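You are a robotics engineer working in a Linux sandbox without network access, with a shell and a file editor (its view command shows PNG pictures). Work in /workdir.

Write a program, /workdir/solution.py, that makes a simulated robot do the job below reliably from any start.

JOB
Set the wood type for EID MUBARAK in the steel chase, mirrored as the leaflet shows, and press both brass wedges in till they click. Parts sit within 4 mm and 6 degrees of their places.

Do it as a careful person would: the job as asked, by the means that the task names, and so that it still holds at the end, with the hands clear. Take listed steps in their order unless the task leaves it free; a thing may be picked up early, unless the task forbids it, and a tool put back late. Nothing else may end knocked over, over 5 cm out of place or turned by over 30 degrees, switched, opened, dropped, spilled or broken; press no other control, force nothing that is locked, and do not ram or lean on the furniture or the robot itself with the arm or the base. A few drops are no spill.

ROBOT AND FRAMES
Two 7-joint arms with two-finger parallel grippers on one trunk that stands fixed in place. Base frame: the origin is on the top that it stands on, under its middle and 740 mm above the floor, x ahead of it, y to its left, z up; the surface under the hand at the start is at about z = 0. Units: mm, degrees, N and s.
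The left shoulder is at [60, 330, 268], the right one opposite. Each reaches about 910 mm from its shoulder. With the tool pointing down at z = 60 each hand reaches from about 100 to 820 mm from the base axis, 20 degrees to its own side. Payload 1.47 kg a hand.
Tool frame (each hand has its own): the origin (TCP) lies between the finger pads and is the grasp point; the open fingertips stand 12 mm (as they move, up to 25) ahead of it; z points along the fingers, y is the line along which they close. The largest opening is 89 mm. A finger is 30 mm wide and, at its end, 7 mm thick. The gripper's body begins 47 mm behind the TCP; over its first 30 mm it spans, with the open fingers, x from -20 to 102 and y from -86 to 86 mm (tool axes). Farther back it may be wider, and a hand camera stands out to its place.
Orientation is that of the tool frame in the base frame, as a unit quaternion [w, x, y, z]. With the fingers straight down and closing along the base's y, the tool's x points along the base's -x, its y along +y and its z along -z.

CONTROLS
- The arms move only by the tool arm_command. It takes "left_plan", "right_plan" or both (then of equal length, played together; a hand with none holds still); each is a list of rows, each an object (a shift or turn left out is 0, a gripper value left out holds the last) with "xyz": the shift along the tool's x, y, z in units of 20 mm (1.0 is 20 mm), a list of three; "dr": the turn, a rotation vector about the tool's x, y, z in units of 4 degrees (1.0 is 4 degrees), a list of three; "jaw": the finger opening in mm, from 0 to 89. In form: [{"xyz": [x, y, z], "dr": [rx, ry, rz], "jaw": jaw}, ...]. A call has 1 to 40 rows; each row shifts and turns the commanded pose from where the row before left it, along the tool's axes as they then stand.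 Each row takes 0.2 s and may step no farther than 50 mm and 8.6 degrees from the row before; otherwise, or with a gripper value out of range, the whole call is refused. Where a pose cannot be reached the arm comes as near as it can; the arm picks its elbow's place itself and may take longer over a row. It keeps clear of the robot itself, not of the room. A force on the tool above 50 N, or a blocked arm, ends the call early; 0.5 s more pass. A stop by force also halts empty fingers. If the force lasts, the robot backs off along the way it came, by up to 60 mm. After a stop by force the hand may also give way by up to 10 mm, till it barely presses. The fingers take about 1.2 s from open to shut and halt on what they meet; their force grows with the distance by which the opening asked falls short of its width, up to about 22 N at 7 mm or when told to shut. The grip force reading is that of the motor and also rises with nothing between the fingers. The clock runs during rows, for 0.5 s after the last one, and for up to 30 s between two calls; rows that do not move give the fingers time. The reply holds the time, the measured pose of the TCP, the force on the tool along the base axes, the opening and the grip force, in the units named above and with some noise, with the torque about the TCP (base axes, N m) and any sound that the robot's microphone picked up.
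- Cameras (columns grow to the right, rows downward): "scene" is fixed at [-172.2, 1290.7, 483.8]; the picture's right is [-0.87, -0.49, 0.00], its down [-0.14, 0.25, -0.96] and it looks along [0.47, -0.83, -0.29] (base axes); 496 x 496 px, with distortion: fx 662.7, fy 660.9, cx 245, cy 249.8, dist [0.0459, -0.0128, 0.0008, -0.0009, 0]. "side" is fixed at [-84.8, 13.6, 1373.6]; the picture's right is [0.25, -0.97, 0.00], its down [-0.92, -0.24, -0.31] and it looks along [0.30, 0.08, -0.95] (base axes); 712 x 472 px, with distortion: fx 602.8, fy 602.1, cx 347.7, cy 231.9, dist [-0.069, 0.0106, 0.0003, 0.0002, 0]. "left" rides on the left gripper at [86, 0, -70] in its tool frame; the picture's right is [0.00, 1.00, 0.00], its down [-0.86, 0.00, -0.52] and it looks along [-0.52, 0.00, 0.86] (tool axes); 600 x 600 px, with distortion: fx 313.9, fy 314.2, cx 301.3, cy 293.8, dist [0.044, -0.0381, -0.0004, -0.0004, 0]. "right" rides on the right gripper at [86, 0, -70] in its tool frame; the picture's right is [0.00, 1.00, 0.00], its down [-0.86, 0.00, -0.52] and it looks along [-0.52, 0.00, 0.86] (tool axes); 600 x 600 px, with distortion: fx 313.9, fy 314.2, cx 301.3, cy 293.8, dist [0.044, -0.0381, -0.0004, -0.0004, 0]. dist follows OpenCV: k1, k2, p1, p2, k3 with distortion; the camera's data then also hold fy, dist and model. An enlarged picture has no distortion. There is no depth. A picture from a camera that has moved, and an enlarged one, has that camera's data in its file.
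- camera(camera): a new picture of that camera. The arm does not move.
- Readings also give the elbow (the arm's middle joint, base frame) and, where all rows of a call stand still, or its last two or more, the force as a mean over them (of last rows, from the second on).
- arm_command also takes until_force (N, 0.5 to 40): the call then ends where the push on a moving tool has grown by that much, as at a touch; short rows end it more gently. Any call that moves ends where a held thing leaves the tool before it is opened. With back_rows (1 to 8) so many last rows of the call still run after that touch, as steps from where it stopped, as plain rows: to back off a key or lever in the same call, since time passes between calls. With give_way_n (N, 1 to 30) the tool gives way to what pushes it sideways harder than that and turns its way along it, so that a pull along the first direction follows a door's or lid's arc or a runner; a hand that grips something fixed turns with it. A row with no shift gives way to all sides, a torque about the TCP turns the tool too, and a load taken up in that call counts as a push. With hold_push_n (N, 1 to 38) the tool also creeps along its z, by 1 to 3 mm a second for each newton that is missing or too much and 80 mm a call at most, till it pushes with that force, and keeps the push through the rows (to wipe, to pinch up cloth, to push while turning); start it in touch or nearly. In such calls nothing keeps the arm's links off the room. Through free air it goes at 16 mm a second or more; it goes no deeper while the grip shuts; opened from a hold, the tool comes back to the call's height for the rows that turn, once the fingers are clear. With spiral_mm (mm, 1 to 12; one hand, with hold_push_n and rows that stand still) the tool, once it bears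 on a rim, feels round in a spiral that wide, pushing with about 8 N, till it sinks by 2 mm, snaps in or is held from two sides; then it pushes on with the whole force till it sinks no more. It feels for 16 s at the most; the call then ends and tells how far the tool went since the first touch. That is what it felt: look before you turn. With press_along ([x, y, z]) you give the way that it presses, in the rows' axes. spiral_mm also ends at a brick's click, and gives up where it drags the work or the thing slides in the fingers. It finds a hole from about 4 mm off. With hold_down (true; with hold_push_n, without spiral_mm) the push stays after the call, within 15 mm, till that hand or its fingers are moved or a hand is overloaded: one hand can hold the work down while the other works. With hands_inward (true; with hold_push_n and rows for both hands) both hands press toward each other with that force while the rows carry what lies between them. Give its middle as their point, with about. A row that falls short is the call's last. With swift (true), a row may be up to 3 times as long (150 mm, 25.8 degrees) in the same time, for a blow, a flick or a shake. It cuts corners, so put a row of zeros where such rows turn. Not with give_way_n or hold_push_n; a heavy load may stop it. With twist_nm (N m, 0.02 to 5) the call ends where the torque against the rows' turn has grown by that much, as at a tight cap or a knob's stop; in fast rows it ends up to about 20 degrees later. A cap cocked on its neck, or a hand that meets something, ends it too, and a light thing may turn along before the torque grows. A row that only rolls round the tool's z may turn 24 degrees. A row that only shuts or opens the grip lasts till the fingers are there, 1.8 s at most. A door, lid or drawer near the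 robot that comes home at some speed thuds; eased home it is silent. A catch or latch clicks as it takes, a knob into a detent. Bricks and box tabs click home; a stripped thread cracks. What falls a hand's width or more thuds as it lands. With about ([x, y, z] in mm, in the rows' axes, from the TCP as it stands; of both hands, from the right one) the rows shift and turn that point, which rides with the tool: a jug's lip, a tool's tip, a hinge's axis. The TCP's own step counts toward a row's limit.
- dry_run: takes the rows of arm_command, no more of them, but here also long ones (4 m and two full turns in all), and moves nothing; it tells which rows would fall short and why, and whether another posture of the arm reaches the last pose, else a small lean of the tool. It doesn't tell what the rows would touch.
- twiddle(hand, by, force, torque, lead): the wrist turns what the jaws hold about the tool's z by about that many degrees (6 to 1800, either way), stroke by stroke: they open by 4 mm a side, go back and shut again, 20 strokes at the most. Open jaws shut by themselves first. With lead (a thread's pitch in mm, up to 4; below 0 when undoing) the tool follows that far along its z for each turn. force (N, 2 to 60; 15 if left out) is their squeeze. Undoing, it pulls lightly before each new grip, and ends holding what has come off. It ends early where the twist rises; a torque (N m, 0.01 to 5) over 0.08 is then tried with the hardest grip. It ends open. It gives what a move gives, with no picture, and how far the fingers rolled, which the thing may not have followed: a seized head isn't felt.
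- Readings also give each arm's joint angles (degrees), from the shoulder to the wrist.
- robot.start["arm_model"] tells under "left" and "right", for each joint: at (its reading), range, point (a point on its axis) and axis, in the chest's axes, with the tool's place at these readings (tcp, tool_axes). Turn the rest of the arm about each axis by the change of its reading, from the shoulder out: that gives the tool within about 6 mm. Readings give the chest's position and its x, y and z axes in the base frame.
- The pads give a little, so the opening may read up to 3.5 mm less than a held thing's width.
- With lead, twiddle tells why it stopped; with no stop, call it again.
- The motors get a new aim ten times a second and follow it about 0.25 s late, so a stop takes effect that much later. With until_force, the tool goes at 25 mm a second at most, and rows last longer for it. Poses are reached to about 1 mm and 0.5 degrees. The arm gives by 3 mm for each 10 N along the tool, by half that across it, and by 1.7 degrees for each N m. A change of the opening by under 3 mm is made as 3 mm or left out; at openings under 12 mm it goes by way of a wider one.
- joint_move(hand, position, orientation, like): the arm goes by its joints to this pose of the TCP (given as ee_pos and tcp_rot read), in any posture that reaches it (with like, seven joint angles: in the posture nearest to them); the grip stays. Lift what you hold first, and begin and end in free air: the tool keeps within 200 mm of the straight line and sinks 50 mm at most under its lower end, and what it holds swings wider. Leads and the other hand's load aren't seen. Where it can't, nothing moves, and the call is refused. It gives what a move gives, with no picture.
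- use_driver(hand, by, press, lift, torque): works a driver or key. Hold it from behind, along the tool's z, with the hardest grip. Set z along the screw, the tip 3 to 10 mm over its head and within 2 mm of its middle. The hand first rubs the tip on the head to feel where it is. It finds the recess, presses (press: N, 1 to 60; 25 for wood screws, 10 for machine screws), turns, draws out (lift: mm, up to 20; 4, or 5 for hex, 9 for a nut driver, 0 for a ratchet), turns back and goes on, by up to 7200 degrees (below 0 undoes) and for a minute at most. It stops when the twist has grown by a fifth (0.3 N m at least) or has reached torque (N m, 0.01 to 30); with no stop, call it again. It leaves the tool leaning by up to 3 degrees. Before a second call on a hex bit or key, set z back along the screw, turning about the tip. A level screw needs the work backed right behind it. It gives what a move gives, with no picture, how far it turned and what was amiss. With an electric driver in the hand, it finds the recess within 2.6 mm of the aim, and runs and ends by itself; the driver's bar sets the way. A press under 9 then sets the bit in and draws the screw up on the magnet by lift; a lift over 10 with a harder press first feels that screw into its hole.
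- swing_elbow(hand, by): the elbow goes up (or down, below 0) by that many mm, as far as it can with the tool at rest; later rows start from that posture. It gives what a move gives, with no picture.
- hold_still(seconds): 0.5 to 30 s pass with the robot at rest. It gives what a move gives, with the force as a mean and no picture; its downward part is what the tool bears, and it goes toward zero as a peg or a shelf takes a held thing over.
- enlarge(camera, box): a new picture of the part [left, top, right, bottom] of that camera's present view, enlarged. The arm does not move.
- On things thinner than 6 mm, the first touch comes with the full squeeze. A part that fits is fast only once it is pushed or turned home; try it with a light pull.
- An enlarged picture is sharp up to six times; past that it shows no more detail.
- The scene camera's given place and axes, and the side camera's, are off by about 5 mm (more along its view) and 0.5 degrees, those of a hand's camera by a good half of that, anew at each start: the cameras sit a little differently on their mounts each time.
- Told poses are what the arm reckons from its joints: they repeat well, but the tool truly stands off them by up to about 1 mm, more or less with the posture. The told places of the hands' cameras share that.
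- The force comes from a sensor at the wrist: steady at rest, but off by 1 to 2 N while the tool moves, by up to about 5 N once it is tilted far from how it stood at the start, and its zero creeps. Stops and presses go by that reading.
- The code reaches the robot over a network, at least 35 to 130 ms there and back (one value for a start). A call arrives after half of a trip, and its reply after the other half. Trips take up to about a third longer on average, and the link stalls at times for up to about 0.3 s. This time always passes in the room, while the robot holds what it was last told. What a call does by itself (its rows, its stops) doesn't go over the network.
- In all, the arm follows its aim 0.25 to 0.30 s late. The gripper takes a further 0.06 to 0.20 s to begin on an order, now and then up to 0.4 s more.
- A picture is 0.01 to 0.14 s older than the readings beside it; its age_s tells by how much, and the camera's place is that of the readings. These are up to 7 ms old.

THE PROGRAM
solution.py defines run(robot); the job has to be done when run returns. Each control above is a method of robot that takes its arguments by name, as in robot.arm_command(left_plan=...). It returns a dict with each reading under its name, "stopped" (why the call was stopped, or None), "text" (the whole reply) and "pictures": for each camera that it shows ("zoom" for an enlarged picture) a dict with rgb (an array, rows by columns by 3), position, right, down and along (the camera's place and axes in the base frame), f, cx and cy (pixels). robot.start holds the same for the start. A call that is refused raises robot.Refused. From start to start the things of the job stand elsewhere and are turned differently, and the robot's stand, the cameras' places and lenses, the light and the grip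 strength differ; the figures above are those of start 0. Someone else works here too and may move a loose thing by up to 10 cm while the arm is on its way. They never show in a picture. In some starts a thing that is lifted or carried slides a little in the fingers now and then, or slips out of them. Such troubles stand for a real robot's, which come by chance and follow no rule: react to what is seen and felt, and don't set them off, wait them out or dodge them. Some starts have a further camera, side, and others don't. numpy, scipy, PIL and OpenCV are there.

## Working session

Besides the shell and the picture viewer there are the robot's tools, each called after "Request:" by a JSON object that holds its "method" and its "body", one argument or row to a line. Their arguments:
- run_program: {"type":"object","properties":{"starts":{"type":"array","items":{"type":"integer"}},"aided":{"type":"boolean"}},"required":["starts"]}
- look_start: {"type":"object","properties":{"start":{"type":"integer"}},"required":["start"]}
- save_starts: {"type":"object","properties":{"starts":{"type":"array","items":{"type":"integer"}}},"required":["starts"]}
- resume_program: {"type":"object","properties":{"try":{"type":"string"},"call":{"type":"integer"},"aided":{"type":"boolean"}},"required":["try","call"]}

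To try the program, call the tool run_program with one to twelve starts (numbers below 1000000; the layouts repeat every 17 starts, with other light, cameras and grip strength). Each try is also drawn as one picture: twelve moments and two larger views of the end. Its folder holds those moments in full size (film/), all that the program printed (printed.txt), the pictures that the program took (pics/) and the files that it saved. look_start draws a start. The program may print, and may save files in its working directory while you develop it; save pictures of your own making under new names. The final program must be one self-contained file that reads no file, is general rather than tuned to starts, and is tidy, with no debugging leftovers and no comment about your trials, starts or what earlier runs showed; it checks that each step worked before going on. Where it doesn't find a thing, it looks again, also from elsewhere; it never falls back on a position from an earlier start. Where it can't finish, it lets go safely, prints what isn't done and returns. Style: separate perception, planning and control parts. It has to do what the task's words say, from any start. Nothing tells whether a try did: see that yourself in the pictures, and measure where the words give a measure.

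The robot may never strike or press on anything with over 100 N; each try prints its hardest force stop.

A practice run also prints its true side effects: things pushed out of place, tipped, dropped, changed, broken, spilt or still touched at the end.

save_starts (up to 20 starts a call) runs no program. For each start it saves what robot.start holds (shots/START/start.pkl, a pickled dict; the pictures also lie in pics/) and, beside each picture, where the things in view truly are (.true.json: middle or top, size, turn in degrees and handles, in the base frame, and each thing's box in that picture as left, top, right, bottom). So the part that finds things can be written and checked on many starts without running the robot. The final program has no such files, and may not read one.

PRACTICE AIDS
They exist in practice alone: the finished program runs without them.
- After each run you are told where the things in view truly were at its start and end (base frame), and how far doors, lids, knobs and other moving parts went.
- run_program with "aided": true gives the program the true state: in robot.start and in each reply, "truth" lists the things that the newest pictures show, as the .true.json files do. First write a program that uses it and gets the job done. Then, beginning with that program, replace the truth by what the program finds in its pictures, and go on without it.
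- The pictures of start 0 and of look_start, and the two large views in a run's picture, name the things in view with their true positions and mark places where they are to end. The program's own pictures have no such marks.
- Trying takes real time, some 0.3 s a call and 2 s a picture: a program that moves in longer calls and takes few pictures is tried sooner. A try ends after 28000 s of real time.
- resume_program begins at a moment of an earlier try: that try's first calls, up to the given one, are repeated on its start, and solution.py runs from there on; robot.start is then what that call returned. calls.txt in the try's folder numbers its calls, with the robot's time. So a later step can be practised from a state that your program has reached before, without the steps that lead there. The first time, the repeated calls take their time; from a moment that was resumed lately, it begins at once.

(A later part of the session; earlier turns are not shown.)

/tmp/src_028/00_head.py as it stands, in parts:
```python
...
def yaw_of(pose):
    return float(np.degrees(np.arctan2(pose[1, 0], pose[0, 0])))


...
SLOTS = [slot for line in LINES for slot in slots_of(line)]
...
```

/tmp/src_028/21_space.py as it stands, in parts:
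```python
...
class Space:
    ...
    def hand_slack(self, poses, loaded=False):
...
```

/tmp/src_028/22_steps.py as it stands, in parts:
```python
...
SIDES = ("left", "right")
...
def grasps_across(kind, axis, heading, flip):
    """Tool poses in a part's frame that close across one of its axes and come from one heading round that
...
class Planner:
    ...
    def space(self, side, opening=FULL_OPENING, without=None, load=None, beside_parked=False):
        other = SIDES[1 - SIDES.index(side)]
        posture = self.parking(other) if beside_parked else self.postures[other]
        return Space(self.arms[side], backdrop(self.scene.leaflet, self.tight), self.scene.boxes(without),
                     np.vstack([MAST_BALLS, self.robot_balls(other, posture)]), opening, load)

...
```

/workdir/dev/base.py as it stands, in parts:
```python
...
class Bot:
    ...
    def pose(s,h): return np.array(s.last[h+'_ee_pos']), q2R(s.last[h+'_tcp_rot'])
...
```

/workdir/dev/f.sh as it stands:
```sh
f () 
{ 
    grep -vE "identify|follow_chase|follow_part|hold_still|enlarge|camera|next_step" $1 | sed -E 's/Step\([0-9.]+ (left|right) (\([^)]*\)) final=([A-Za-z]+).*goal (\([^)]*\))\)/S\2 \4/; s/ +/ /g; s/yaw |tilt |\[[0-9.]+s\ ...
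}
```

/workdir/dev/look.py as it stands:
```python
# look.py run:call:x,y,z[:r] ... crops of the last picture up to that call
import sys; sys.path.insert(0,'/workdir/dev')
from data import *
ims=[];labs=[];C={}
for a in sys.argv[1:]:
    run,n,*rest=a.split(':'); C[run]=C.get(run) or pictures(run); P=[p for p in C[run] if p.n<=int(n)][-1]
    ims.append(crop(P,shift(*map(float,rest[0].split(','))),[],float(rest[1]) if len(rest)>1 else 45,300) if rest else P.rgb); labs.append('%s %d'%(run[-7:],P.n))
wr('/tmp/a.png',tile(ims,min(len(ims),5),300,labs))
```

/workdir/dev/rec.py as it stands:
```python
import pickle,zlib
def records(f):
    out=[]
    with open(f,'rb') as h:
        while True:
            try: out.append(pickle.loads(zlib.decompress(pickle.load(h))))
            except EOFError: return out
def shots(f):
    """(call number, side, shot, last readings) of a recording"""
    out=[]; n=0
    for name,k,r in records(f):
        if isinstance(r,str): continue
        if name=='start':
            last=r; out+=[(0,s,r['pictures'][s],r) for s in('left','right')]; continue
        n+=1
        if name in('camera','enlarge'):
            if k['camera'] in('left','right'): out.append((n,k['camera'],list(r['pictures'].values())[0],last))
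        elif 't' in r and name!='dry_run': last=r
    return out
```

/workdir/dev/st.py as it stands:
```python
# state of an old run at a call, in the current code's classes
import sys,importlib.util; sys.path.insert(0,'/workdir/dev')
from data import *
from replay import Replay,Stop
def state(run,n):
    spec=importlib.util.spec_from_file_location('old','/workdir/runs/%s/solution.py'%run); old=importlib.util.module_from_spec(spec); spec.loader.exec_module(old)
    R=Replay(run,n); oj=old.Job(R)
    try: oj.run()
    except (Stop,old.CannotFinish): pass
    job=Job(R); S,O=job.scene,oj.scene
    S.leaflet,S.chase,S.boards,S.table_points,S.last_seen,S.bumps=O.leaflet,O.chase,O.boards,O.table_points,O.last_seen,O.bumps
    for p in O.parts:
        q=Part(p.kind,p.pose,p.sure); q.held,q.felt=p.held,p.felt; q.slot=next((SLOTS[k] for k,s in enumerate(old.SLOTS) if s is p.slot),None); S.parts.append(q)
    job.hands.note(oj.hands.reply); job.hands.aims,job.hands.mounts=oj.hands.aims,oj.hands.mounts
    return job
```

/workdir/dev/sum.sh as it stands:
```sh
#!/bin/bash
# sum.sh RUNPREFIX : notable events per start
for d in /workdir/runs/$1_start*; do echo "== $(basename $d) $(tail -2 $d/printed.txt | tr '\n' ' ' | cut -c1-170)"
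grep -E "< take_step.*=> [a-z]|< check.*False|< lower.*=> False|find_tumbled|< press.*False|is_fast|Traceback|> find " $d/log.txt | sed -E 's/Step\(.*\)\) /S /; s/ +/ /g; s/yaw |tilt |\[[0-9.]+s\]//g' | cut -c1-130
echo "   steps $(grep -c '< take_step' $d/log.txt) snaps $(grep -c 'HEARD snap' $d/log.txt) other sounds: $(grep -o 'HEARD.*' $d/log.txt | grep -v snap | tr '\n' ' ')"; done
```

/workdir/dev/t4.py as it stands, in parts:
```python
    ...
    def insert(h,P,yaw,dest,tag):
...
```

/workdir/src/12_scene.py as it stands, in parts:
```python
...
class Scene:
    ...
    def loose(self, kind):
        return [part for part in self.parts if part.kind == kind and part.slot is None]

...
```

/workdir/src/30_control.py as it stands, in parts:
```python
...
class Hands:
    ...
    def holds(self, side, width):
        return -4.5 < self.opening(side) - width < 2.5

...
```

Request:
{"method": "run_program", "body": {
  "starts": [52,56,57,58,59,60,61,62,63,64,65,66]
}}

```text
start 52: the program ran to its end; ended at 573 s after 376 calls; force stops 0; side effects: none; picture: runs/029_start52/film.png
truly, at the start (base frame, mm): steel type chase middle [329.0, 98.0, 8.0], turned -92.0 degrees; crescent type block middle [458.0, -8.0, 12.0], turned 17.0 degrees; letter e type block middle [473.0, 420.0, 16.0], turned 123.0 degrees; letter i type block middle [435.0, 181.0, 12.0], turned 121.0 degrees; letter d type block middle [193.0, 173.0, 12.0], turned -97.0 degrees; star type block middle [116.0, 138.0, 12.0], turned 154.0 degrees; letter m type block middle [338.0, -266.0, 12.0], turned -129.0 degrees; letter u type block middle [396.0, 333.0, 20.0], turned 173.0 degrees; letter b type block middle [527.0, -170.0, 12.0], turned 78.0 degrees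; letter a type block middle [244.0, -181.0, 20.0], turned 93.0 degrees; letter r type block middle [262.0, 421.0, 20.0], turned 118.0 degrees; letter a type block middle [455.0, 81.0, 12.0], turned -115.0 degrees; letter k type block middle [201.0, -8.0, 12.0], turned 123.0 degrees; brass wedge middle [434.0, 278.0, 16.0], turned 65.0 degrees; brass wedge middle [492.0, 196.0, 8.0], turned 19.0 degrees; type board middle [329.0, -152.0, 4.0], turned -89.0 degrees
truly, at the end (base frame, mm): steel type chase middle [329.0, 98.0, 8.0], turned -92.0 degrees; crescent type block middle [355.0, 42.0, 17.0], turned -92.0 degrees; letter e type block middle [356.0, 68.0, 17.0], turned -92.0 degrees; letter i type block middle [357.0, 86.0, 17.0], turned -92.0 degrees; letter d type block middle [357.0, 105.0, 17.0], turned -92.0 degrees; star type block middle [358.0, 135.0, 17.0], turned -92.0 degrees; letter m type block middle [298.0, 8.0, 17.0], turned -92.0 degrees; letter u type block middle [299.0, 39.0, 17.0], turned -92.0 degrees; letter b type block middle [300.0, 65.0, 17.0], turned -92.0 degrees; letter a type block middle [303.0, 148.0, 17.0], turned -92.0 degrees; letter r type block middle [302.0, 120.0, 17.0], turned -92.0 degrees; letter a type block middle [301.0, 92.0, 17.0], turned -92.0 degrees; letter k type block middle [304.0, 177.0, 17.0], turned -92.0 degrees; brass wedge middle [360.0, 160.0, 15.0], turned -92.0 degrees; brass wedge middle [305.0, 200.0, 15.0], turned -92.0 degrees; type board middle [329.0, -152.0, 4.0], turned -89.0 degrees
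Done: the type is set and both wedges are pressed home.
sim 573 s, real 875 s, 376 calls

start 56: the program ran to its end; ended at 575 s after 380 calls; force stops 0; side effects: none; picture: runs/029_start56/film.png
truly, at the start (base frame, mm): steel type chase middle [199.0, 143.0, 8.0], turned -88.0 degrees; crescent type block middle [324.0, -44.0, 20.0], turned 74.0 degrees; letter e type block middle [353.0, 120.0, 12.0], turned 90.0 degrees; letter i type block middle [150.0, -173.0, 12.0], turned -113.0 degrees; letter d type block middle [383.0, 323.0, 20.0], turned 14.0 degrees; star type block middle [375.0, 444.0, 18.0], turned 56.0 degrees; letter m type block middle [139.0, -38.0, 12.0], turned -147.0 degrees; letter u type block middle [84.0, 442.0, 12.0], turned 39.0 degrees; letter b type block middle [377.0, -197.0, 12.0], turned 15.0 degrees; letter a type block middle [397.0, 59.0, 12.0], turned 57.0 degrees; letter r type block middle [318.0, 243.0, 12.0], turned -11.0 degrees; letter a type block middle [193.0, -100.0, 20.0], turned 109.0 degrees; letter k type block middle [365.0, 187.0, 12.0], turned -87.0 degrees; brass wedge middle [303.0, 492.0, 8.0], turned 160.0 degrees; brass wedge middle [328.0, 34.0, 8.0], turned -168.0 degrees; type board middle [295.0, -88.0, 4.0], turned -90.0 degrees
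truly, at the end (base frame, mm): steel type chase middle [199.0, 143.0, 8.0], turned -88.0 degrees; crescent type block middle [230.0, 89.0, 17.0], turned -88.0 degrees; letter e type block middle [229.0, 115.0, 17.0], turned -88.0 degrees; letter i type block middle [228.0, 133.0, 17.0], turned 92.0 degrees; letter d type block middle [227.0, 152.0, 17.0], turned -88.0 degrees; star type block middle [226.0, 182.0, 17.0], turned -88.0 degrees; letter m type block middle [175.0, 50.0, 17.0], turned -88.0 degrees; letter u type block middle [174.0, 81.0, 17.0], turned -88.0 degrees; letter b type block middle [172.0, 107.0, 17.0], turned -88.0 degrees; letter a type block middle [169.0, 190.0, 17.0], turned -88.0 degrees; letter r type block middle [170.0, 162.0, 17.0], turned -88.0 degrees; letter a type block middle [172.0, 135.0, 17.0], turned -88.0 degrees; letter k type block middle [168.0, 219.0, 17.0], turned -88.0 degrees; brass wedge middle [167.0, 242.0, 15.0], turned -88.0 degrees; brass wedge middle [225.0, 207.0, 15.0], turned -88.0 degrees; type board middle [295.0, -88.0, 4.0], turned -90.0 degrees
Done: the type is set and both wedges are pressed home.
sim 574 s, real 922 s, 368 calls

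start 57: the program ran to its end; ended at 527 s after 369 calls; force stops 0; side effects: none; picture: runs/029_start57/film.png
truly, at the start (base frame, mm): steel type chase middle [224.0, 65.0, 8.0], turned 0.0 degrees; crescent type block middle [466.0, 15.0, 12.0], turned 19.0 degrees; letter e type block middle [375.0, 173.0, 12.0], turned 23.0 degrees; letter i type block middle [144.0, -136.0, 12.0], turned -102.0 degrees; letter d type block middle [395.0, 41.0, 12.0], turned 91.0 degrees; star type block middle [421.0, 380.0, 20.0], turned -24.0 degrees; letter m type block middle [298.0, -256.0, 12.0], turned -151.0 degrees; letter u type block middle [318.0, 374.0, 20.0], turned -131.0 degrees; letter b type block middle [323.0, -150.0, 20.0], turned 4.0 degrees; letter a type block middle [393.0, -98.0, 20.0], turned 168.0 degrees; letter r type block middle [219.0, 185.0, 12.0], turned -104.0 degrees; letter a type block middle [180.0, -64.0, 12.0], turned -98.0 degrees; letter k type block middle [190.0, 295.0, 20.0], turned 108.0 degrees; brass wedge middle [271.0, 187.0, 8.0], turned 167.0 degrees; brass wedge middle [408.0, -9.0, 8.0], turned 38.0 degrees; type leaflet middle [616.0, 112.0, 133.0], turned -89.0 degrees
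truly, at the end (base frame, mm): steel type chase middle [224.0, 65.0, 8.0], turned 0.0 degrees; crescent type block middle [279.0, 93.0, 17.0], turned 0.0 degrees; letter e type block middle [253.0, 93.0, 17.0], turned 0.0 degrees; letter i type block middle [235.0, 93.0, 17.0], turned -180.0 degrees; letter d type block middle [216.0, 93.0, 17.0], turned 0.0 degrees; star type block middle [186.0, 92.0, 17.0], turned 0.0 degrees; letter m type block middle [316.0, 37.0, 17.0], turned 0.0 degrees; letter u type block middle [284.0, 37.0, 17.0], turned 0.0 degrees; letter b type block middle [258.0, 37.0, 17.0], turned 0.0 degrees; letter a type block middle [176.0, 36.0, 17.0], turned 0.0 degrees; letter r type block middle [203.0, 37.0, 17.0], turned 0.0 degrees; letter a type block middle [231.0, 36.0, 17.0], turned 0.0 degrees; letter k type block middle [146.0, 36.0, 17.0], turned 0.0 degrees; brass wedge middle [161.0, 92.0, 15.0], turned 0.0 degrees; brass wedge middle [123.0, 36.0, 15.0], turned 1.0 degrees; type board middle [345.0, -138.0, 4.0], turned -90.0 degrees
Done: the type is set and both wedges are pressed home.
sim 527 s, real 836 s, 367 calls

start 58: the program ran to its end; ended at 617 s after 413 calls; force stops 0; side effects: none; picture: runs/029_start58/film.png
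truly, at the start (base frame, mm): steel type chase middle [345.0, -10.0, 8.0], turned -90.0 degrees; crescent type block middle [156.0, -81.0, 12.0], turned -58.0 degrees; letter e type block middle [452.0, 207.0, 20.0], turned 1.0 degrees; letter i type block middle [434.0, -180.0, 20.0], turned 92.0 degrees; letter d type block middle [214.0, 339.0, 12.0], turned -162.0 degrees; star type block middle [234.0, 23.0, 12.0], turned -3.0 degrees; letter m type block middle [228.0, 109.0, 12.0], turned -124.0 degrees; letter u type block middle [239.0, 216.0, 18.0], turned 28.0 degrees; letter b type block middle [148.0, -239.0, 12.0], turned 83.0 degrees; letter a type block middle [473.0, 49.0, 12.0], turned 83.0 degrees; letter r type block middle [467.0, 106.0, 12.0], turned -114.0 degrees; letter a type block middle [419.0, -345.0, 12.0], turned 80.0 degrees; letter k type block middle [483.0, 280.0, 20.0], turned 68.0 degrees; brass wedge middle [164.0, 242.0, 8.0], turned 150.0 degrees; brass wedge middle [230.0, -75.0, 8.0], turned 93.0 degrees; type leaflet middle [619.0, -10.0, 133.0], turned -90.0 degrees
truly, at the end (base frame, mm): steel type chase middle [345.0, -10.0, 8.0], turned -90.0 degrees; crescent type block middle [373.0, -65.0, 17.0], turned -90.0 degrees; letter e type block middle [373.0, -39.0, 17.0], turned -90.0 degrees; letter i type block middle [373.0, -21.0, 17.0], turned -90.0 degrees; letter d type block middle [373.0, -2.0, 17.0], turned -90.0 degrees; star type block middle [373.0, 28.0, 17.0], turned -90.0 degrees; letter m type block middle [317.0, -101.0, 17.0], turned -90.0 degrees; letter u type block middle [317.0, -70.0, 17.0], turned -90.0 degrees; letter b type block middle [317.0, -44.0, 17.0], turned -90.0 degrees;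 letter a type block middle [317.0, -17.0, 17.0], turned -90.0 degrees; letter r type block middle [317.0, 11.0, 17.0], turned -90.0 degrees; letter a type block middle [317.0, 38.0, 17.0], turned -90.0 degrees; letter k type block middle [317.0, 68.0, 17.0], turned -90.0 degrees; brass wedge middle [317.0, 91.0, 15.0], turned 90.0 degrees; brass wedge middle [373.0, 53.0, 15.0], turned -90.0 degrees; type board middle [345.0, -238.0, 4.0], turned -90.0 degrees
Done: the type is set and both wedges are pressed home.
sim 617 s, real 970 s, 411 calls

start 59: the program ran to its end; ended at 661 s after 439 calls; force stops 0; side effects: none; picture: runs/029_start59/film.png
truly, at the start (base frame, mm): steel type chase middle [417.0, 394.0, 8.0], turned 140.0 degrees; crescent type block middle [249.0, 390.0, 12.0], turned -53.0 degrees; letter e type block middle [664.0, 517.0, 20.0], turned -135.0 degrees; letter i type block middle [487.0, 99.0, 12.0], turned 24.0 degrees; letter d type block middle [528.0, 203.0, 12.0], turned 96.0 degrees; star type block middle [731.0, 442.0, 20.0], turned 128.0 degrees; letter m type block middle [399.0, 234.0, 12.0], turned -136.0 degrees; letter u type block middle [583.0, 698.0, 12.0], turned 176.0 degrees; letter b type block middle [301.0, 59.0, 20.0], turned -179.0 degrees; letter a type block middle [634.0, 302.0, 12.0], turned 149.0 degrees; letter r type block middle [472.0, 560.0, 12.0], turned -70.0 degrees; letter a type block middle [312.0, 107.0, 20.0], turned -42.0 degrees; letter k type block middle [815.0, 452.0, 20.0], turned 88.0 degrees; brass wedge middle [755.0, 582.0, 10.0], turned 38.0 degrees; brass wedge middle [554.0, 262.0, 8.0], turned 74.0 degrees; type leaflet middle [713.0, 121.0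, 133.0], turned -135.0 degrees
truly, at the end (base frame, mm): steel type chase middle [417.0, 394.0, 8.0], turned 140.0 degrees; crescent type block middle [356.0, 408.0, 17.0], turned 140.0 degrees; letter e type block middle [377.0, 391.0, 17.0], turned 140.0 degrees; letter i type block middle [390.0, 380.0, 17.0], turned 140.0 degrees; letter d type block middle [406.0, 368.0, 17.0], turned 140.0 degrees; star type block middle [428.0, 349.0, 17.0], turned 140.0 degrees; letter m type block middle [364.0, 474.0, 17.0], turned 140.0 degrees; letter u type block middle [389.0, 454.0, 17.0], turned 140.0 degrees; letter b type block middle [408.0, 438.0, 17.0], turned 140.0 degrees; letter a type block middle [430.0, 421.0, 17.0], turned 140.0 degrees; letter r type block middle [451.0, 403.0, 17.0], turned 140.0 degrees; letter a type block middle [472.0, 385.0, 17.0], turned 140.0 degrees; letter k type block middle [495.0, 367.0, 17.0], turned 140.0 degrees; brass wedge middle [513.0, 352.0, 15.0], turned -40.0 degrees; brass wedge middle [448.0, 333.0, 15.0], turned 141.0 degrees; type board middle [293.0, 157.0, 4.0], turned -148.0 degrees
Done: the type is set and both wedges are pressed home.
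sim 661 s, real 1003 s, 439 calls

start 60: the program ran to its end; ended at 582 s after 380 calls; force stops 0; side effects: none; picture: runs/029_start60/film.png
truly, at the start (base frame, mm): steel type chase middle [324.0, 94.0, 8.0], turned -88.0 degrees; crescent type block middle [155.0, 41.0, 12.0], turned -95.0 degrees; letter e type block middle [443.0, 130.0, 12.0], turned 133.0 degrees; letter i type block middle [205.0, 22.0, 12.0], turned 44.0 degrees; letter d type block middle [305.0, 302.0, 20.0], turned -170.0 degrees; star type block middle [383.0, 436.0, 12.0], turned 66.0 degrees; letter m type block middle [458.0, -263.0, 12.0], turned 63.0 degrees; letter u type block middle [164.0, 280.0, 12.0], turned 156.0 degrees; letter b type block middle [113.0, -172.0, 12.0], turned -91.0 degrees; letter a type block middle [272.0, -148.0, 20.0], turned -104.0 degrees; letter r type block middle [204.0, 148.0, 12.0], turned -155.0 degrees; letter a type block middle [136.0, 115.0, 12.0], turned 47.0 degrees; letter k type block middle [187.0, 444.0, 12.0], turned -167.0 degrees; brass wedge middle [489.0, 315.0, 12.0], turned 0.0 degrees; brass wedge middle [274.0, -71.0, 16.0], turned -89.0 degrees; type board middle [345.0, 318.0, 4.0], turned -90.0 degrees
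truly, at the end (base frame, mm): steel type chase middle [324.0, 94.0, 8.0], turned -88.0 degrees; crescent type block middle [354.0, 40.0, 17.0], turned -88.0 degrees; letter e type block middle [353.0, 66.0, 17.0], turned -88.0 degrees; letter i type block middle [352.0, 84.0, 17.0], turned -88.0 degrees; letter d type block middle [351.0, 103.0, 17.0], turned -88.0 degrees; star type block middle [350.0, 133.0, 17.0], turned -88.0 degrees; letter m type block middle [300.0, 1.0, 17.0], turned -88.0 degrees; letter u type block middle [299.0, 33.0, 17.0], turned -88.0 degrees; letter b type block middle [298.0, 58.0, 17.0], turned -88.0 degrees; letter a type block middle [294.0, 141.0, 17.0], turned -88.0 degrees; letter r type block middle [295.0, 113.0, 17.0], turned -88.0 degrees; letter a type block middle [296.0, 86.0, 17.0], turned -88.0 degrees; letter k type block middle [293.0, 170.0, 17.0], turned -88.0 degrees; brass wedge middle [349.0, 158.0, 15.0], turned -88.0 degrees; brass wedge middle [292.0, 194.0, 15.0], turned -88.0 degrees; type board middle [309.0, -122.0, 4.0], turned -90.0 degrees
Done: the type is set and both wedges are pressed home.
sim 582 s, real 905 s, 379 calls

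start 61: the program ran to its end; ended at 597 s after 410 calls; force stops 0; side effects: none; picture: runs/029_start61/film.png
truly, at the start (base frame, mm): steel type chase middle [355.0, 2.0, 8.0], turned -88.0 degrees; crescent type block middle [472.0, -388.0, 12.0], turned -41.0 degrees; letter e type block middle [462.0, 243.0, 20.0], turned 152.0 degrees; letter i type block middle [395.0, -334.0, 12.0], turned 103.0 degrees; letter d type block middle [161.0, 80.0, 12.0], turned 100.0 degrees; star type block middle [130.0, 141.0, 12.0], turned -138.0 degrees; letter m type block middle [144.0, 8.0, 12.0], turned 109.0 degrees; letter u type block middle [236.0, 49.0, 12.0], turned -98.0 degrees; letter b type block middle [112.0, -71.0, 12.0], turned -169.0 degrees; letter a type block middle [209.0, -38.0, 12.0], turned -111.0 degrees; letter r type block middle [305.0, 320.0, 12.0], turned 155.0 degrees; letter a type block middle [232.0, -100.0, 12.0], turned 4.0 degrees; letter k type block middle [158.0, 249.0, 12.0], turned 57.0 degrees; brass wedge middle [414.0, 298.0, 10.0], turned 92.0 degrees; brass wedge middle [401.0, -192.0, 16.0], turned 43.0 degrees; type leaflet middle [607.0, 20.0, 133.0], turned -87.0 degrees
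truly, at the end (base frame, mm): steel type chase middle [355.0, 2.0, 8.0], turned -88.0 degrees; crescent type block middle [385.0, -52.0, 17.0], turned -88.0 degrees; letter e type block middle [384.0, -26.0, 17.0], turned -88.0 degrees; letter i type block middle [383.0, -8.0, 17.0], turned -88.0 degrees; letter d type block middle [382.0, 11.0, 17.0], turned -88.0 degrees; star type block middle [381.0, 41.0, 17.0], turned -88.0 degrees; letter m type block middle [330.0, -90.0, 17.0], turned -88.0 degrees; letter u type block middle [329.0, -59.0, 17.0], turned -88.0 degrees; letter b type block middle [328.0, -33.0, 17.0], turned -88.0 degrees; letter a type block middle [327.0, -6.0, 17.0], turned -88.0 degrees; letter r type block middle [326.0, 22.0, 17.0], turned -88.0 degrees; letter a type block middle [325.0, 49.0, 17.0], turned -88.0 degrees; letter k type block middle [324.0, 78.0, 17.0], turned -88.0 degrees; brass wedge middle [380.0, 66.0, 15.0], turned -88.0 degrees; brass wedge middle [323.0, 102.0, 15.0], turned -88.0 degrees; type board middle [345.0, 218.0, 4.0], turned -90.0 degrees
truly, parts that move: light switch rocker turns from -7 (shut) to 7 (open) degrees: 7 at the start, 7 to 7 on the way, 7 at the end
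Done: the type is set and both wedges are pressed home.
sim 597 s, real 908 s, 410 calls

start 62: the program ran to its end; ended at 869 s after 554 calls; force stops 0; side effects: none; picture: runs/029_start62/film.png
truly, at the start (base frame, mm): steel type chase middle [356.0, 0.0, 8.0], turned -87.0 degrees; crescent type block middle [476.0, -235.0, 20.0], turned 101.0 degrees; letter e type block middle [470.0, 64.0, 12.0], turned -44.0 degrees; letter i type block middle [439.0, -354.0, 12.0], turned 108.0 degrees; letter d type block middle [186.0, 97.0, 12.0], turned 85.0 degrees; star type block middle [230.0, 294.0, 18.0], turned -20.0 degrees; letter m type block middle [101.0, -76.0, 12.0], turned 77.0 degrees; letter u type block middle [445.0, 333.0, 12.0], turned 178.0 degrees; letter b type block middle [175.0, -1.0, 12.0], turned 29.0 degrees; letter a type block middle [355.0, -248.0, 20.0], turned 62.0 degrees; letter r type block middle [471.0, 226.0, 20.0], turned 12.0 degrees; letter a type block middle [472.0, -39.0, 12.0], turned 56.0 degrees; letter k type block middle [356.0, 319.0, 12.0], turned -66.0 degrees; brass wedge middle [126.0, 157.0, 8.0], turned 27.0 degrees; brass wedge middle [432.0, -170.0, 16.0], turned 62.0 degrees; type leaflet middle [619.0, -10.0, 133.0], turned -90.0 degrees
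truly, at the end (base frame, mm): steel type chase middle [356.0, -1.0, 8.0], turned -87.0 degrees; crescent type block middle [387.0, -54.0, 17.0], turned -87.0 degrees; letter e type block middle [386.0, -28.0, 17.0], turned -87.0 degrees; letter i type block middle [384.0, -10.0, 17.0], turned -87.0 degrees; letter d type block middle [383.0, 9.0, 17.0], turned -87.0 degrees; star type block middle [382.0, 38.0, 17.0], turned -87.0 degrees; letter m type block middle [333.0, -93.0, 17.0], turned -87.0 degrees; letter u type block middle [331.0, -62.0, 17.0], turned -87.0 degrees; letter b type block middle [330.0, -36.0, 17.0], turned -87.0 degrees; letter a type block middle [326.0, 46.0, 17.0], turned -87.0 degrees; letter r type block middle [327.0, 19.0, 17.0], turned -87.0 degrees; letter a type block middle [329.0, -9.0, 17.0], turned -87.0 degrees; letter k type block middle [324.0, 76.0, 17.0], turned -87.0 degrees; brass wedge middle [323.0, 99.0, 15.0], turned 93.0 degrees; brass wedge middle [381.0, 64.0, 15.0], turned -87.0 degrees; type board middle [366.0, -231.0, 4.0], turned -87.0 degrees
Done: the type is set and both wedges are pressed home.
sim 869 s, real 1318 s, 548 calls

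start 63: the program ran to its end; ended at 640 s after 416 calls; force stops 0; side effects: none; picture: runs/029_start63/film.png
truly, at the start (base frame, mm): steel type chase middle [504.0, 412.0, 8.0], turned -44.0 degrees; crescent type block middle [266.0, 54.0, 12.0], turned -76.0 degrees; letter e type block middle [693.0, 633.0, 12.0], turned 89.0 degrees; letter i type block middle [625.0, 247.0, 12.0], turned -155.0 degrees; letter d type block middle [668.0, 295.0, 12.0], turned -119.0 degrees; star type block middle [608.0, 461.0, 20.0], turned 11.0 degrees; letter m type block middle [526.0, 225.0, 12.0], turned -119.0 degrees; letter u type block middle [324.0, 382.0, 12.0], turned -12.0 degrees; letter b type block middle [436.0, 95.0, 20.0], turned -15.0 degrees; letter a type block middle [234.0, 431.0, 12.0], turned -9.0 degrees; letter r type block middle [569.0, 172.0, 12.0], turned 89.0 degrees; letter a type block middle [434.0, 265.0, 12.0], turned -134.0 degrees; letter k type block middle [453.0, 628.0, 12.0], turned -141.0 degrees; brass wedge middle [640.0, 661.0, 8.0], turned 88.0 degrees; brass wedge middle [323.0, 220.0, 16.0], turned 111.0 degrees; type board middle [377.0, 138.0, 4.0], turned -139.0 degrees
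truly, at the end (base frame, mm): steel type chase middle [504.0, 411.0, 8.0], turned -44.0 degrees; crescent type block middle [563.0, 393.0, 17.0], turned -44.0 degrees; letter e type block middle [544.0, 412.0, 17.0], turned -44.0 degrees; letter i type block middle [532.0, 424.0, 17.0], turned 136.0 degrees; letter d type block middle [517.0, 437.0, 17.0], turned -44.0 degrees; star type block middle [496.0, 457.0, 17.0], turned -44.0 degrees; letter m type block middle [551.0, 328.0, 17.0], turned -44.0 degrees; letter u type block middle [528.0, 349.0, 17.0], turned -44.0 degrees; letter b type block middle [509.0, 367.0, 17.0], turned -44.0 degrees; letter a type block middle [450.0, 425.0, 17.0], turned -44.0 degrees; letter r type block middle [470.0, 405.0, 17.0], turned -44.0 degrees; letter a type block middle [490.0, 386.0, 17.0], turned -44.0 degrees; letter k type block middle [428.0, 445.0, 17.0], turned -44.0 degrees; brass wedge middle [478.0, 475.0, 15.0], turned -44.0 degrees; brass wedge middle [412.0, 461.0, 15.0], turned -45.0 degrees; type board middle [681.0, 476.0, 4.0], turned -135.0 degrees
Done: the type is set and both wedges are pressed home.
sim 640 s, real 1031 s, 416 calls

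start 64: the program ran to its end; ended at 683 s after 464 calls; force stops 0; side effects: none; picture: runs/029_start64/film.png
truly, at the start (base frame, mm): steel type chase middle [345.0, 190.0, 8.0], turned -90.0 degrees; crescent type block middle [357.0, -155.0, 12.0], turned -17.0 degrees; letter e type block middle [204.0, 253.0, 12.0], turned -32.0 degrees; letter i type block middle [586.0, -65.0, 12.0], turned 155.0 degrees; letter d type block middle [212.0, 434.0, 20.0], turned 154.0 degrees; star type block middle [134.0, 459.0, 12.0], turned 73.0 degrees; letter m type block middle [252.0, -12.0, 20.0], turned -76.0 degrees; letter u type block middle [232.0, 518.0, 12.0], turned -97.0 degrees; letter b type block middle [313.0, 20.0, 20.0], turned 173.0 degrees; letter a type block middle [231.0, 165.0, 12.0], turned -36.0 degrees; letter r type block middle [476.0, 285.0, 12.0], turned 85.0 degrees; letter a type block middle [473.0, 23.0, 20.0], turned -72.0 degrees; letter k type block middle [418.0, 442.0, 20.0], turned 53.0 degrees; brass wedge middle [459.0, 227.0, 8.0], turned 154.0 degrees; brass wedge middle [229.0, 105.0, 8.0], turned 143.0 degrees; type board middle [341.0, 405.0, 4.0], turned -90.0 degrees
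truly, at the end (base frame, mm): steel type chase middle [345.0, 190.0, 8.0], turned -90.0 degrees; crescent type block middle [373.0, 135.0, 17.0], turned -90.0 degrees; letter e type block middle [373.0, 161.0, 17.0], turned -90.0 degrees; letter i type block middle [373.0, 179.0, 17.0], turned -90.0 degrees; letter d type block middle [373.0, 198.0, 17.0], turned -90.0 degrees; star type block middle [373.0, 228.0, 17.0], turned -90.0 degrees; letter m type block middle [317.0, 99.0, 17.0], turned -90.0 degrees; letter u type block middle [317.0, 130.0, 17.0], turned -90.0 degrees; letter b type block middle [317.0, 156.0, 17.0], turned -90.0 degrees; letter a type block middle [317.0, 183.0, 17.0], turned -90.0 degrees; letter r type block middle [317.0, 211.0, 17.0], turned -90.0 degrees; letter a type block middle [317.0, 238.0, 17.0], turned -90.0 degrees; letter k type block middle [317.0, 268.0, 17.0], turned -90.0 degrees; brass wedge middle [373.0, 253.0, 15.0], turned 90.0 degrees; brass wedge middle [317.0, 291.0, 15.0], turned -90.0 degrees; type board middle [341.0, 405.0, 4.0], turned -90.0 degrees
Done: the type is set and both wedges are pressed home.
sim 683 s, real 1060 s, 459 calls

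start 65: the program ran to its end; ended at 594 s after 371 calls; force stops 0; side effects: none; picture: runs/029_start65/film.png
truly, at the start (base frame, mm): steel type chase middle [328.0, 182.0, 8.0], turned -90.0 degrees; crescent type block middle [216.0, 81.0, 12.0], turned -170.0 degrees; letter e type block middle [141.0, 508.0, 12.0], turned 95.0 degrees; letter i type block middle [396.0, -88.0, 20.0], turned 96.0 degrees; letter d type block middle [445.0, 285.0, 12.0], turned 136.0 degrees; star type block middle [531.0, 528.0, 12.0], turned -33.0 degrees; letter m type block middle [135.0, -136.0, 12.0], turned 176.0 degrees; letter u type block middle [193.0, 147.0, 12.0], turned 26.0 degrees; letter b type block middle [240.0, -5.0, 20.0], turned -163.0 degrees; letter a type block middle [305.0, -126.0, 15.0], turned -106.0 degrees; letter r type block middle [350.0, 446.0, 20.0], turned -10.0 degrees; letter a type block middle [321.0, -182.0, 12.0], turned 164.0 degrees; letter k type block middle [153.0, 227.0, 12.0], turned 124.0 degrees; brass wedge middle [534.0, 442.0, 8.0], turned 4.0 degrees; brass wedge middle [444.0, 91.0, 8.0], turned -150.0 degrees; type board middle [345.0, -38.0, 4.0], turned -90.0 degrees
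truly, at the end (base frame, mm): steel type chase middle [328.0, 182.0, 8.0], turned -90.0 degrees; crescent type block middle [356.0, 126.0, 17.0], turned -90.0 degrees; letter e type block middle [356.0, 153.0, 17.0], turned -90.0 degrees; letter i type block middle [356.0, 170.0, 17.0], turned -90.0 degrees; letter d type block middle [356.0, 190.0, 17.0], turned -90.0 degrees; star type block middle [356.0, 219.0, 17.0], turned -90.0 degrees; letter m type block middle [300.0, 90.0, 17.0], turned -90.0 degrees; letter u type block middle [300.0, 122.0, 17.0], turned -90.0 degrees; letter b type block middle [300.0, 148.0, 17.0], turned -90.0 degrees; letter a type block middle [300.0, 175.0, 17.0], turned -90.0 degrees; letter r type block middle [301.0, 202.0, 17.0], turned -90.0 degrees; letter a type block middle [321.0, -182.0, 12.0], turned 164.0 degrees; letter k type block middle [153.0, 227.0, 12.0], turned 124.0 degrees; brass wedge middle [534.0, 442.0, 8.0], turned 4.0 degrees; brass wedge middle [356.0, 244.0, 15.0], turned -90.0 degrees; type board middle [345.0, -38.0, 4.0], turned -90.0 degrees
Not finished: the A could not be set (not in its place: A, K, wedge; wedges pressed home: 1 of 2).
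sim 594 s, real 1025 s, 371 calls

start 66: the program ran to its end; ended at 597 s after 393 calls; force stops 0; side effects: none; picture: runs/029_start66/film.png
truly, at the start (base frame, mm): steel type chase middle [344.0, 206.0, 8.0], turned 2.0 degrees; crescent type block middle [310.0, 79.0, 12.0], turned 90.0 degrees; letter e type block middle [188.0, 406.0, 12.0], turned -38.0 degrees; letter i type block middle [272.0, -138.0, 12.0], turned 105.0 degrees; letter d type block middle [134.0, 225.0, 12.0], turned 124.0 degrees; star type block middle [112.0, 471.0, 12.0], turned 124.0 degrees; letter m type block middle [136.0, -29.0, 12.0], turned 82.0 degrees; letter u type block middle [285.0, 532.0, 12.0], turned 173.0 degrees; letter b type block middle [250.0, -75.0, 20.0], turned 139.0 degrees; letter a type block middle [489.0, -43.0, 16.0], turned 6.0 degrees; letter r type block middle [412.0, 502.0, 16.0], turned -15.0 degrees; letter a type block middle [380.0, -130.0, 12.0], turned 23.0 degrees; letter k type block middle [273.0, 473.0, 20.0], turned -107.0 degrees; brass wedge middle [307.0, 335.0, 10.0], turned -113.0 degrees; brass wedge middle [129.0, 54.0, 8.0], turned -147.0 degrees; type board middle [345.0, -38.0, 4.0], turned -90.0 degrees
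truly, at the end (base frame, mm): steel type chase middle [344.0, 206.0, 8.0], turned 2.0 degrees; crescent type block middle [399.0, 236.0, 17.0], turned 2.0 degrees; letter e type block middle [372.0, 236.0, 17.0], turned 2.0 degrees; letter i type block middle [355.0, 235.0, 17.0], turned 2.0 degrees; letter d type block middle [335.0, 234.0, 17.0], turned 2.0 degrees; star type block middle [306.0, 233.0, 17.0], turned 2.0 degrees; letter m type block middle [437.0, 181.0, 17.0], turned 2.0 degrees; letter u type block middle [405.0, 180.0, 17.0], turned 2.0 degrees; letter b type block middle [379.0, 180.0, 17.0], turned 2.0 degrees; letter a type block middle [352.0, 179.0, 17.0], turned 2.0 degrees; letter r type block middle [325.0, 178.0, 17.0], turned 2.0 degrees; letter a type block middle [297.0, 177.0, 17.0], turned 2.0 degrees; letter k type block middle [268.0, 176.0, 17.0], turned 2.0 degrees; brass wedge middle [280.0, 232.0, 15.0], turned 2.0 degrees; brass wedge middle [244.0, 175.0, 15.0], turned 3.0 degrees; type leaflet middle [602.0, 218.0, 133.0], turned -93.0 degrees
Done: the type is set and both wedges are pressed home.
sim 597 s, real 919 s, 391 calls
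```

```bash
cd /workdir; dev/sum.sh 029; source dev/f.sh; grep -n "> fill" runs/029_start65/log.txt | tail -3
```

```text
== 029_start52 Done: the type is set and both wedges are pressed home. sim 573 s, real 875 s, 376 calls 
 31 40.6 > find fn
   steps 17 snaps 2 other sounds: 
== 029_start56 Done: the type is set and both wedges are pressed home. sim 574 s, real 922 s, 368 calls 
 30 40.6 > find fn
 71 106.4 < take_step I(149.8 -174.0 11.5 67.1 0.0) S => unreachable  
   steps 17 snaps 2 other sounds: 
== 029_start57 Done: the type is set and both wedges are pressed home. sim 527 s, real 836 s, 367 calls 
 28 30.7 > find fn
   steps 17 snaps 2 other sounds: 
== 029_start58 Done: the type is set and both wedges are pressed home. sim 617 s, real 970 s, 411 calls 
 33 38.9 > find fn
 70 96.0 > find fn None
 341 487.2 < take_step wedge(168.6 88.6 67.6 -69.0 90.2) S => lost  
 341 487.2 < take_step wedge(218.2 139.8 7.3 -83.5 90.0) S => unreachable  
 343 501.7 < take_step wedge(218.2 139.8 7.3 -83.5 90.0) S => unreachable  
   steps 20 snaps 2 other sounds: 
== 029_start59 Done: the type is set and both wedges are pressed home. sim 661 s, real 1003 s, 439 calls 
 30 35.1 > find fn
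 39 53.4 < take_step crescent(249.6 389.0 11.5 -52.8 0.0) S => missed  
 44 61.3 < find_tumbled pic crescent [249.6, 389.0, 11.5] 108 => None  
 47 68.3 < find_tumbled pic crescent [249.6, 389.0, 11.5] 108 => None  
 180 271.9 < take_step wedge(492.3 276.1 58.9 109.0 1.0) S => lost  
   steps 21 snaps 2 other sounds: 
== 029_start60 Done: the type is set and both wedges are pressed home. sim 582 s, real 905 s, 379 calls 
 33 39.1 > find fn
   steps 17 snaps 2 other sounds: 
== 029_start61 Done: the type is set and both wedges are pressed home. sim 597 s, real 908 s, 410 calls 
 27 33.2 > find fn
 81 109.4 < take_step I(386.4 -258.2 60.1 141.7 0.2) S => lost  
 272 397.9 < take_step A(208.1 -38.3 11.6 -110.3 0.0) S => missed  
 335 486.9 < take_step K(157.6 249.3 11.6 56.9 0.0) S => unreachable  
 340 494.7 < take_step K(157.1 248.8 11.5 56.9 0.0) S => unreachable  
   steps 21 snaps 2 other sounds: 
== 029_start62 Done: the type is set and both wedges are pressed home. sim 869 s, real 1318 s, 548 calls 
 33 41.7 > find fn
 125 183.4 < take_step star(289.6 190.3 64.3 -48.0 12.2) S => lost  
 128 186.7 < find_tumbled pic star [289.6, 190.3, 64.3] 108 => None  
 131 194.6 < find_tumbled pic star [289.6, 190.3, 64.3] 108 => None  
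 134 202.6 < find_tumbled pic star [289.6, 190.3, 64.3] 108 => None  
 139 213.1 < take_step star(240.6 226.5 24.3 80.1 90.0) S => unreachable  
 140 213.1 < take_step star(240.6 226.5 24.3 80.1 90.0) S => unreachable  
 365 555.5 < take_step K(324.1 81.9 60.1 -87.1 0.4) S => lost  
 368 560.0 < find_tumbled pic K [324.1, 81.9, 60.1] 108 => None  
 371 568.6 < find_tumbled pic K [324.1, 81.9, 60.1] 108 => None  
 496 787.1 < take_step wedge(189.2 72.6 52.4 31.6 11.6) S => lost  
   steps 26 snaps 2 other sounds: 
== 029_start63 Done: the type is set and both wedges are pressed home. sim 640 s, real 1031 s, 416 calls 
 29 40.1 > find fn
   steps 20 snaps 2 other sounds: 
== 029_start64 Done: the type is set and both wedges are pressed home. sim 683 s, real 1060 s, 459 calls 
 27 32.2 > find fn
 29 37.5 < take_step crescent(356.4 -155.0 11.5 -16.5 0.0) S => unreachable  
 187 268.8 < take_step wedge(458.4 226.6 56.6 -58.2 90.1) S => lost  
 236 343.8 < take_step wedge(464.5 208.9 59.5 -108.9 0.9) S => lost  
 305 444.4 < take_step B(313.0 20.5 60.6 173.0 0.1) S => lost  
   steps 23 snaps 2 other sounds: 
== 029_start65 Not finished: the A could not be set (not in its place: A, K, wedge; wedges pressed home: 1 of 2). sim 594 s, real 1025 s, 371 calls 
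 34 43.8 > find fn
 271 397.3 < take_step M(298.9 89.2 20.5 -90.0 10.3) S => elsewhere  
   steps 18 snaps 1 other sounds: 
== 029_start66 Done: the type is set and both wedges are pressed home. sim 597 s, real 919 s, 391 calls 
 28 34.9 > find fn
 90 128.2 < take_step D(133.5 223.8 11.5 123.5 0.0) S => unreachable  
   steps 18 snaps 2 other sounds: 
802: 327  468.9 > fill slot:A
855: 346  494.6 > fill slot:R
908: 367  528.4 > fill slot:A
```

```bash
cd /workdir; sed -n '905,$p' runs/029_start65/log.txt | cut -c1-200; grep -n " A(" runs/029_start65/log.txt | head -12 | cut -c1-160;  python3 dev/look.py 029_start65:370; 
```

```text
 367  528.4   < take_step R(301.4 203.0 16.9 yaw -89.8 tilt 0.2) Step(15.1 left (1, 15, 1) final=True g=[-3.8  0.  28.4] open 47 goal (300.8 203.3 17.0 yaw -90.4 tilt 0.2)) => None [1.3s] 
 367  528.4   < misfit R(301.4 203.0 16.9 yaw -89.8 tilt 0.2) slot:R => [[0.6, 0.1, 0.4] 0.42] [0.0s] 
 367  528.4 < fill slot:R => None [2.6s] 
 367  528.4 > fill slot:A
 367  528.4   < misfit A(320.8 -180.3 11.5 yaw 164.2 tilt 0.0) slot:A => [[411.6, 21.0, -6.0] 105.56] [0.0s] 
 367  528.4   < next_step A(320.8 -180.3 11.5 yaw 164.2 tilt 0.0) (301.5 231.4 16.4 yaw -90.2 tilt 0.2) [] => None [66.4s] 
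 368  560.9       . joi left n=0  [319.1, -158.8, 133.4] o=42.0 F [-0.7, -0.3, 0.3] q [55, 15, 6, 118, 8, 36, -36]  
 368  560.9   < travel left [54.5, 15.3, 6.1, 117.8, 8.3, 35.8, -36.0] (319.3 -159.5 133.6 yaw -90.0 tilt 166.8) => True [0.0s] 
 369  562.0       . hold_still {'seconds': 0.6}
 370  562.0       . enlarge {'camera': 'left', 'box': [177, 135, 425, 383]}
 370  562.0   < follow_chase pic => False [0.0s] 
 370  562.0   < follow_part pic A(321.3 -181.9 11.5 yaw 164.5 tilt 0.0) => True [0.1s] 
 370  562.0   < misfit A(321.3 -181.9 11.5 yaw 164.5 tilt 0.0) slot:A => [[413.2, 21.6, -6.0] 105.25] [0.0s] 
 370  562.0   < next_step A(321.3 -181.9 11.5 yaw 164.5 tilt 0.0) (301.5 231.4 16.4 yaw -90.2 tilt 0.2) [] => None [62.3s] 
 371  594.1       . arm left n=1  [319.6, -159.7, 149.6] o=42.0 F [-0.3, 0.1, 0.2] q [55, 14, 6, 117, 8, 38, -36]  
48:   9    0.0   < identify pic False [322.0, -180.0, 26.0] => A(320.8 -180.3 11.5 yaw 164.2 tilt 0.0) [0.1s] 
77:  19   18.7     < identify pic False [304.0, -128.0, 26.0] => A(304.9 -125.4 15.6 yaw -106.6 tilt 16.8) [0.1s] 
803: 327  468.9   < misfit A(304.9 -125.4 15.6 yaw -106.6 tilt 16.8) slot:A => [[301.0, 7.0, -1.4] 23.28] [0.0s] 
804: 327  468.9   < next_step A(304.9 -125.4 15.6 yaw -106.6 tilt 16.8) (300.8 175.7 16.9 yaw -90.5 tilt 0.1) [] => Step(10.2 right (1, 345, 0) final=True g=[-8
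805: 327  468.9   > take_step A(304.9 -125.4 15.6 yaw -106.6 tilt 16.8) Step(10.2 right (1, 345, 0) final=True g=[-8.   0.  29.9] open 47 goal (300.8 175.7 16.9
811: 330  473.4       < follow_part pic A(304.9 -126.4 15.8 yaw -106.6 tilt 16.4) => True [0.1s] 
817: 335  480.6     < pick A(304.9 -126.4 64.3 yaw -106.6 tilt 16.4) Step(10.2 right (1, 345, 0) final=True g=[-8.   0.  29.9] open 47 goal (300.8 175.7 16.9 ya
819: 337  483.4       < carry right A(300.8 179.2 60.9 yaw -90.5 tilt 0.1) (300.9 187.2 90.8 yaw 89.5 tilt 165.0) (300.9 187.2 46.8 yaw 89.5 tilt 165.0) => True
822: 339  484.6       < follow_held pic A(301.2 180.4 60.7 yaw -89.1 tilt 2.7) (301.2 187.5 90.1 yaw 89.5 tilt 165.1) => True [0.0s] 
828: 342  490.7       < lower A(300.6 173.5 16.8 yaw -90.1 tilt 0.3) Step(10.2 right (1, 345, 0) final=True g=[-8.   0.  29.9] open 47 goal (300.8 175.7 16.9 ya
829: 342  490.7     < put A(300.6 173.5 16.8 yaw -90.1 tilt 0.3) Step(10.2 right (1, 345, 0) final=True g=[-8.   0.  29.9] open 47 goal (300.8 175.7 16.9 yaw -9
841: 346  494.6     < follow_part pic A(300.4 175.1 17.4 yaw -90.9 tilt 0.3) => True [0.0s] 
```

View /tmp/a.png

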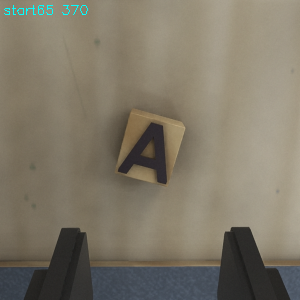

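```bash
cd /workdir; cat dev/replay.py; cat > /tmp/q.py <<'E'
import sys; sys.path.insert(0,'/workdir/dev')
from st import *
job=state('029_start65',367)
pickle.dump((job.scene.leaflet,job.scene.chase,job.scene.boards),open('/tmp/x.pkl','wb'))
S=job.scene
for p in S.parts: print(p.kind,p.pose[:3,3].round(1),round(yaw_of(p.pose)),p.slot and p.slot.kind)
print(S.chase.round(2)); print([ (b[:3,3].round(1),yaw_of(b)) for b in S.boards]); print(S.leaflet[:3,3],yaw_of(S.leaflet))
part=S.loose('A')[0]; slot=[s for s in SLOTS if s.kind=='A'][1]; goal=S.chase@slot.pose
P=job.planner
for cost,hold in P.holds(part,[1],goal):
    poses,costs=grasps_across('A',*hold)
    for side in SIDES:
        wide,narrow,shut=(P.space(side,34+room,part,beside_parked=True) for room in (13,7,0))
        print(hold,side,'pick %.1f'%narrow.hand_slack(part.pose@poses).max(),'goal %.1f %.1f'%(shut.hand_slack(goal@poses).max(),narrow.hand_slack(goal@poses).max()))
E
python3 /tmp/q.py 2>&1 | tail -50
```

```text
from common import *
from rec import records
import common
class Stop(BaseException): pass
class Replay:
    class Refused(Exception): pass
    def __init__(s,run,upto):
        s.R=records('/workdir/runs/%s/rec.pkl'%run); s.start=s.R[0][2]; s.i=1; s.n=0; s.upto=upto
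    def __getattr__(s,name):
        def call(**k):
            if s.n>=s.upto or s.i>=len(s.R): raise Stop
            nm,kk,r=s.R[s.i]; s.i+=1
            if nm!=name: print('diverged at',s.n,nm,name); raise Stop
            if isinstance(r,str): raise s.Refused(r)
            s.n+=1; return r
        return call
def replay(run,upto,what='run'):
    job=Job(Replay(run,upto))
    try: getattr(job,what)()
    except Stop: pass
    return job
wedge [533.2 440.9   7.3] 49 None
wedge [354.4 234.3  25.2] -90 wedge
star [357.6 220.1  16.5] -90 star
D [357.1 189.8  17.5] -90 D
R [301.4 203.   16.9] -90 R
B [301.  147.6  17.7] -90 B
crescent [357.2 126.1  17.5] -90 crescent
A [ 320.8 -180.3   11.5] 164 None
I [356.7 170.4  17.4] -90 I
K [154.9 229.7  11.5] 124 None
U [301.  121.6  17.2] -90 U
A [301.1 175.   17.1] -90 A
E [356.4 152.8  17.6] -90 E
M [300.5  90.4  17.3] -90 M
[[ -0.     1.    -0.   329.28]
 [ -1.    -0.     0.   181.56]
 [  0.     0.     1.     0.08]
 [  0.     0.     0.     1.  ]]
[(array([345.6, -39.6,  -1. ]), 0.30900973518784763), (array([346.8, 417.7,  -1.7]), 0.031745375211660425)]
[519.46 192.84   0.  ] -89.99999999999999
(1, 0, 0) left pick 16.2 goal -0.0 -2.5
(1, 0, 0) right pick 16.2 goal -0.0 -2.5
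(1, 0, 1) left pick 16.2 goal -0.0 -2.5
(1, 0, 1) right pick 16.2 goal -0.0 -2.5
(1, 15, 0) left pick 14.1 goal -0.0 -0.1
(1, 15, 0) right pick 14.1 goal -0.0 -0.1
(1, 15, 1) left pick 14.1 goal -0.0 -0.1
(1, 15, 1) right pick 14.1 goal -0.0 -0.1
(1, 345, 0) left pick 14.1 goal -0.0 -3.2
(1, 345, 0) right pick 14.1 goal -0.0 -3.2
(1, 345, 1) left pick 14.1 goal -0.0 -3.2
(1, 345, 1) right pick 14.1 goal -0.0 -3.2
(1, 30, 0) left pick 12.5 goal 0.1 -1.1
(1, 30, 0) right pick 12.5 goal 0.1 -1.1
(1, 30, 1) left pick 12.5 goal 0.1 -1.1
(1, 30, 1) right pick 12.5 goal 0.1 -1.1
(1, 330, 0) left pick 12.5 goal 0.0 -2.9
(1, 330, 0) right pick 12.5 goal 0.0 -2.9
(1, 330, 1) left pick 12.5 goal 0.0 -2.9
(1, 330, 1) right pick 12.5 goal 0.0 -2.9
(1, 45, 0) left pick 12.1 goal 0.3 -1.5
(1, 45, 0) right pick 12.1 goal 0.3 -1.5
(1, 45, 1) left pick 6.0 goal -16.6 -16.6
(1, 45, 1) right pick 6.0 goal -16.6 -16.6
(1, 315, 0) left pick 6.0 goal 0.1 -2.9
(1, 315, 0) right pick 6.0 goal 0.1 -2.9
(1, 315, 1) left pick 12.1 goal 0.1 -2.9
(1, 315, 1) right pick 12.1 goal 0.1 -2.9
```

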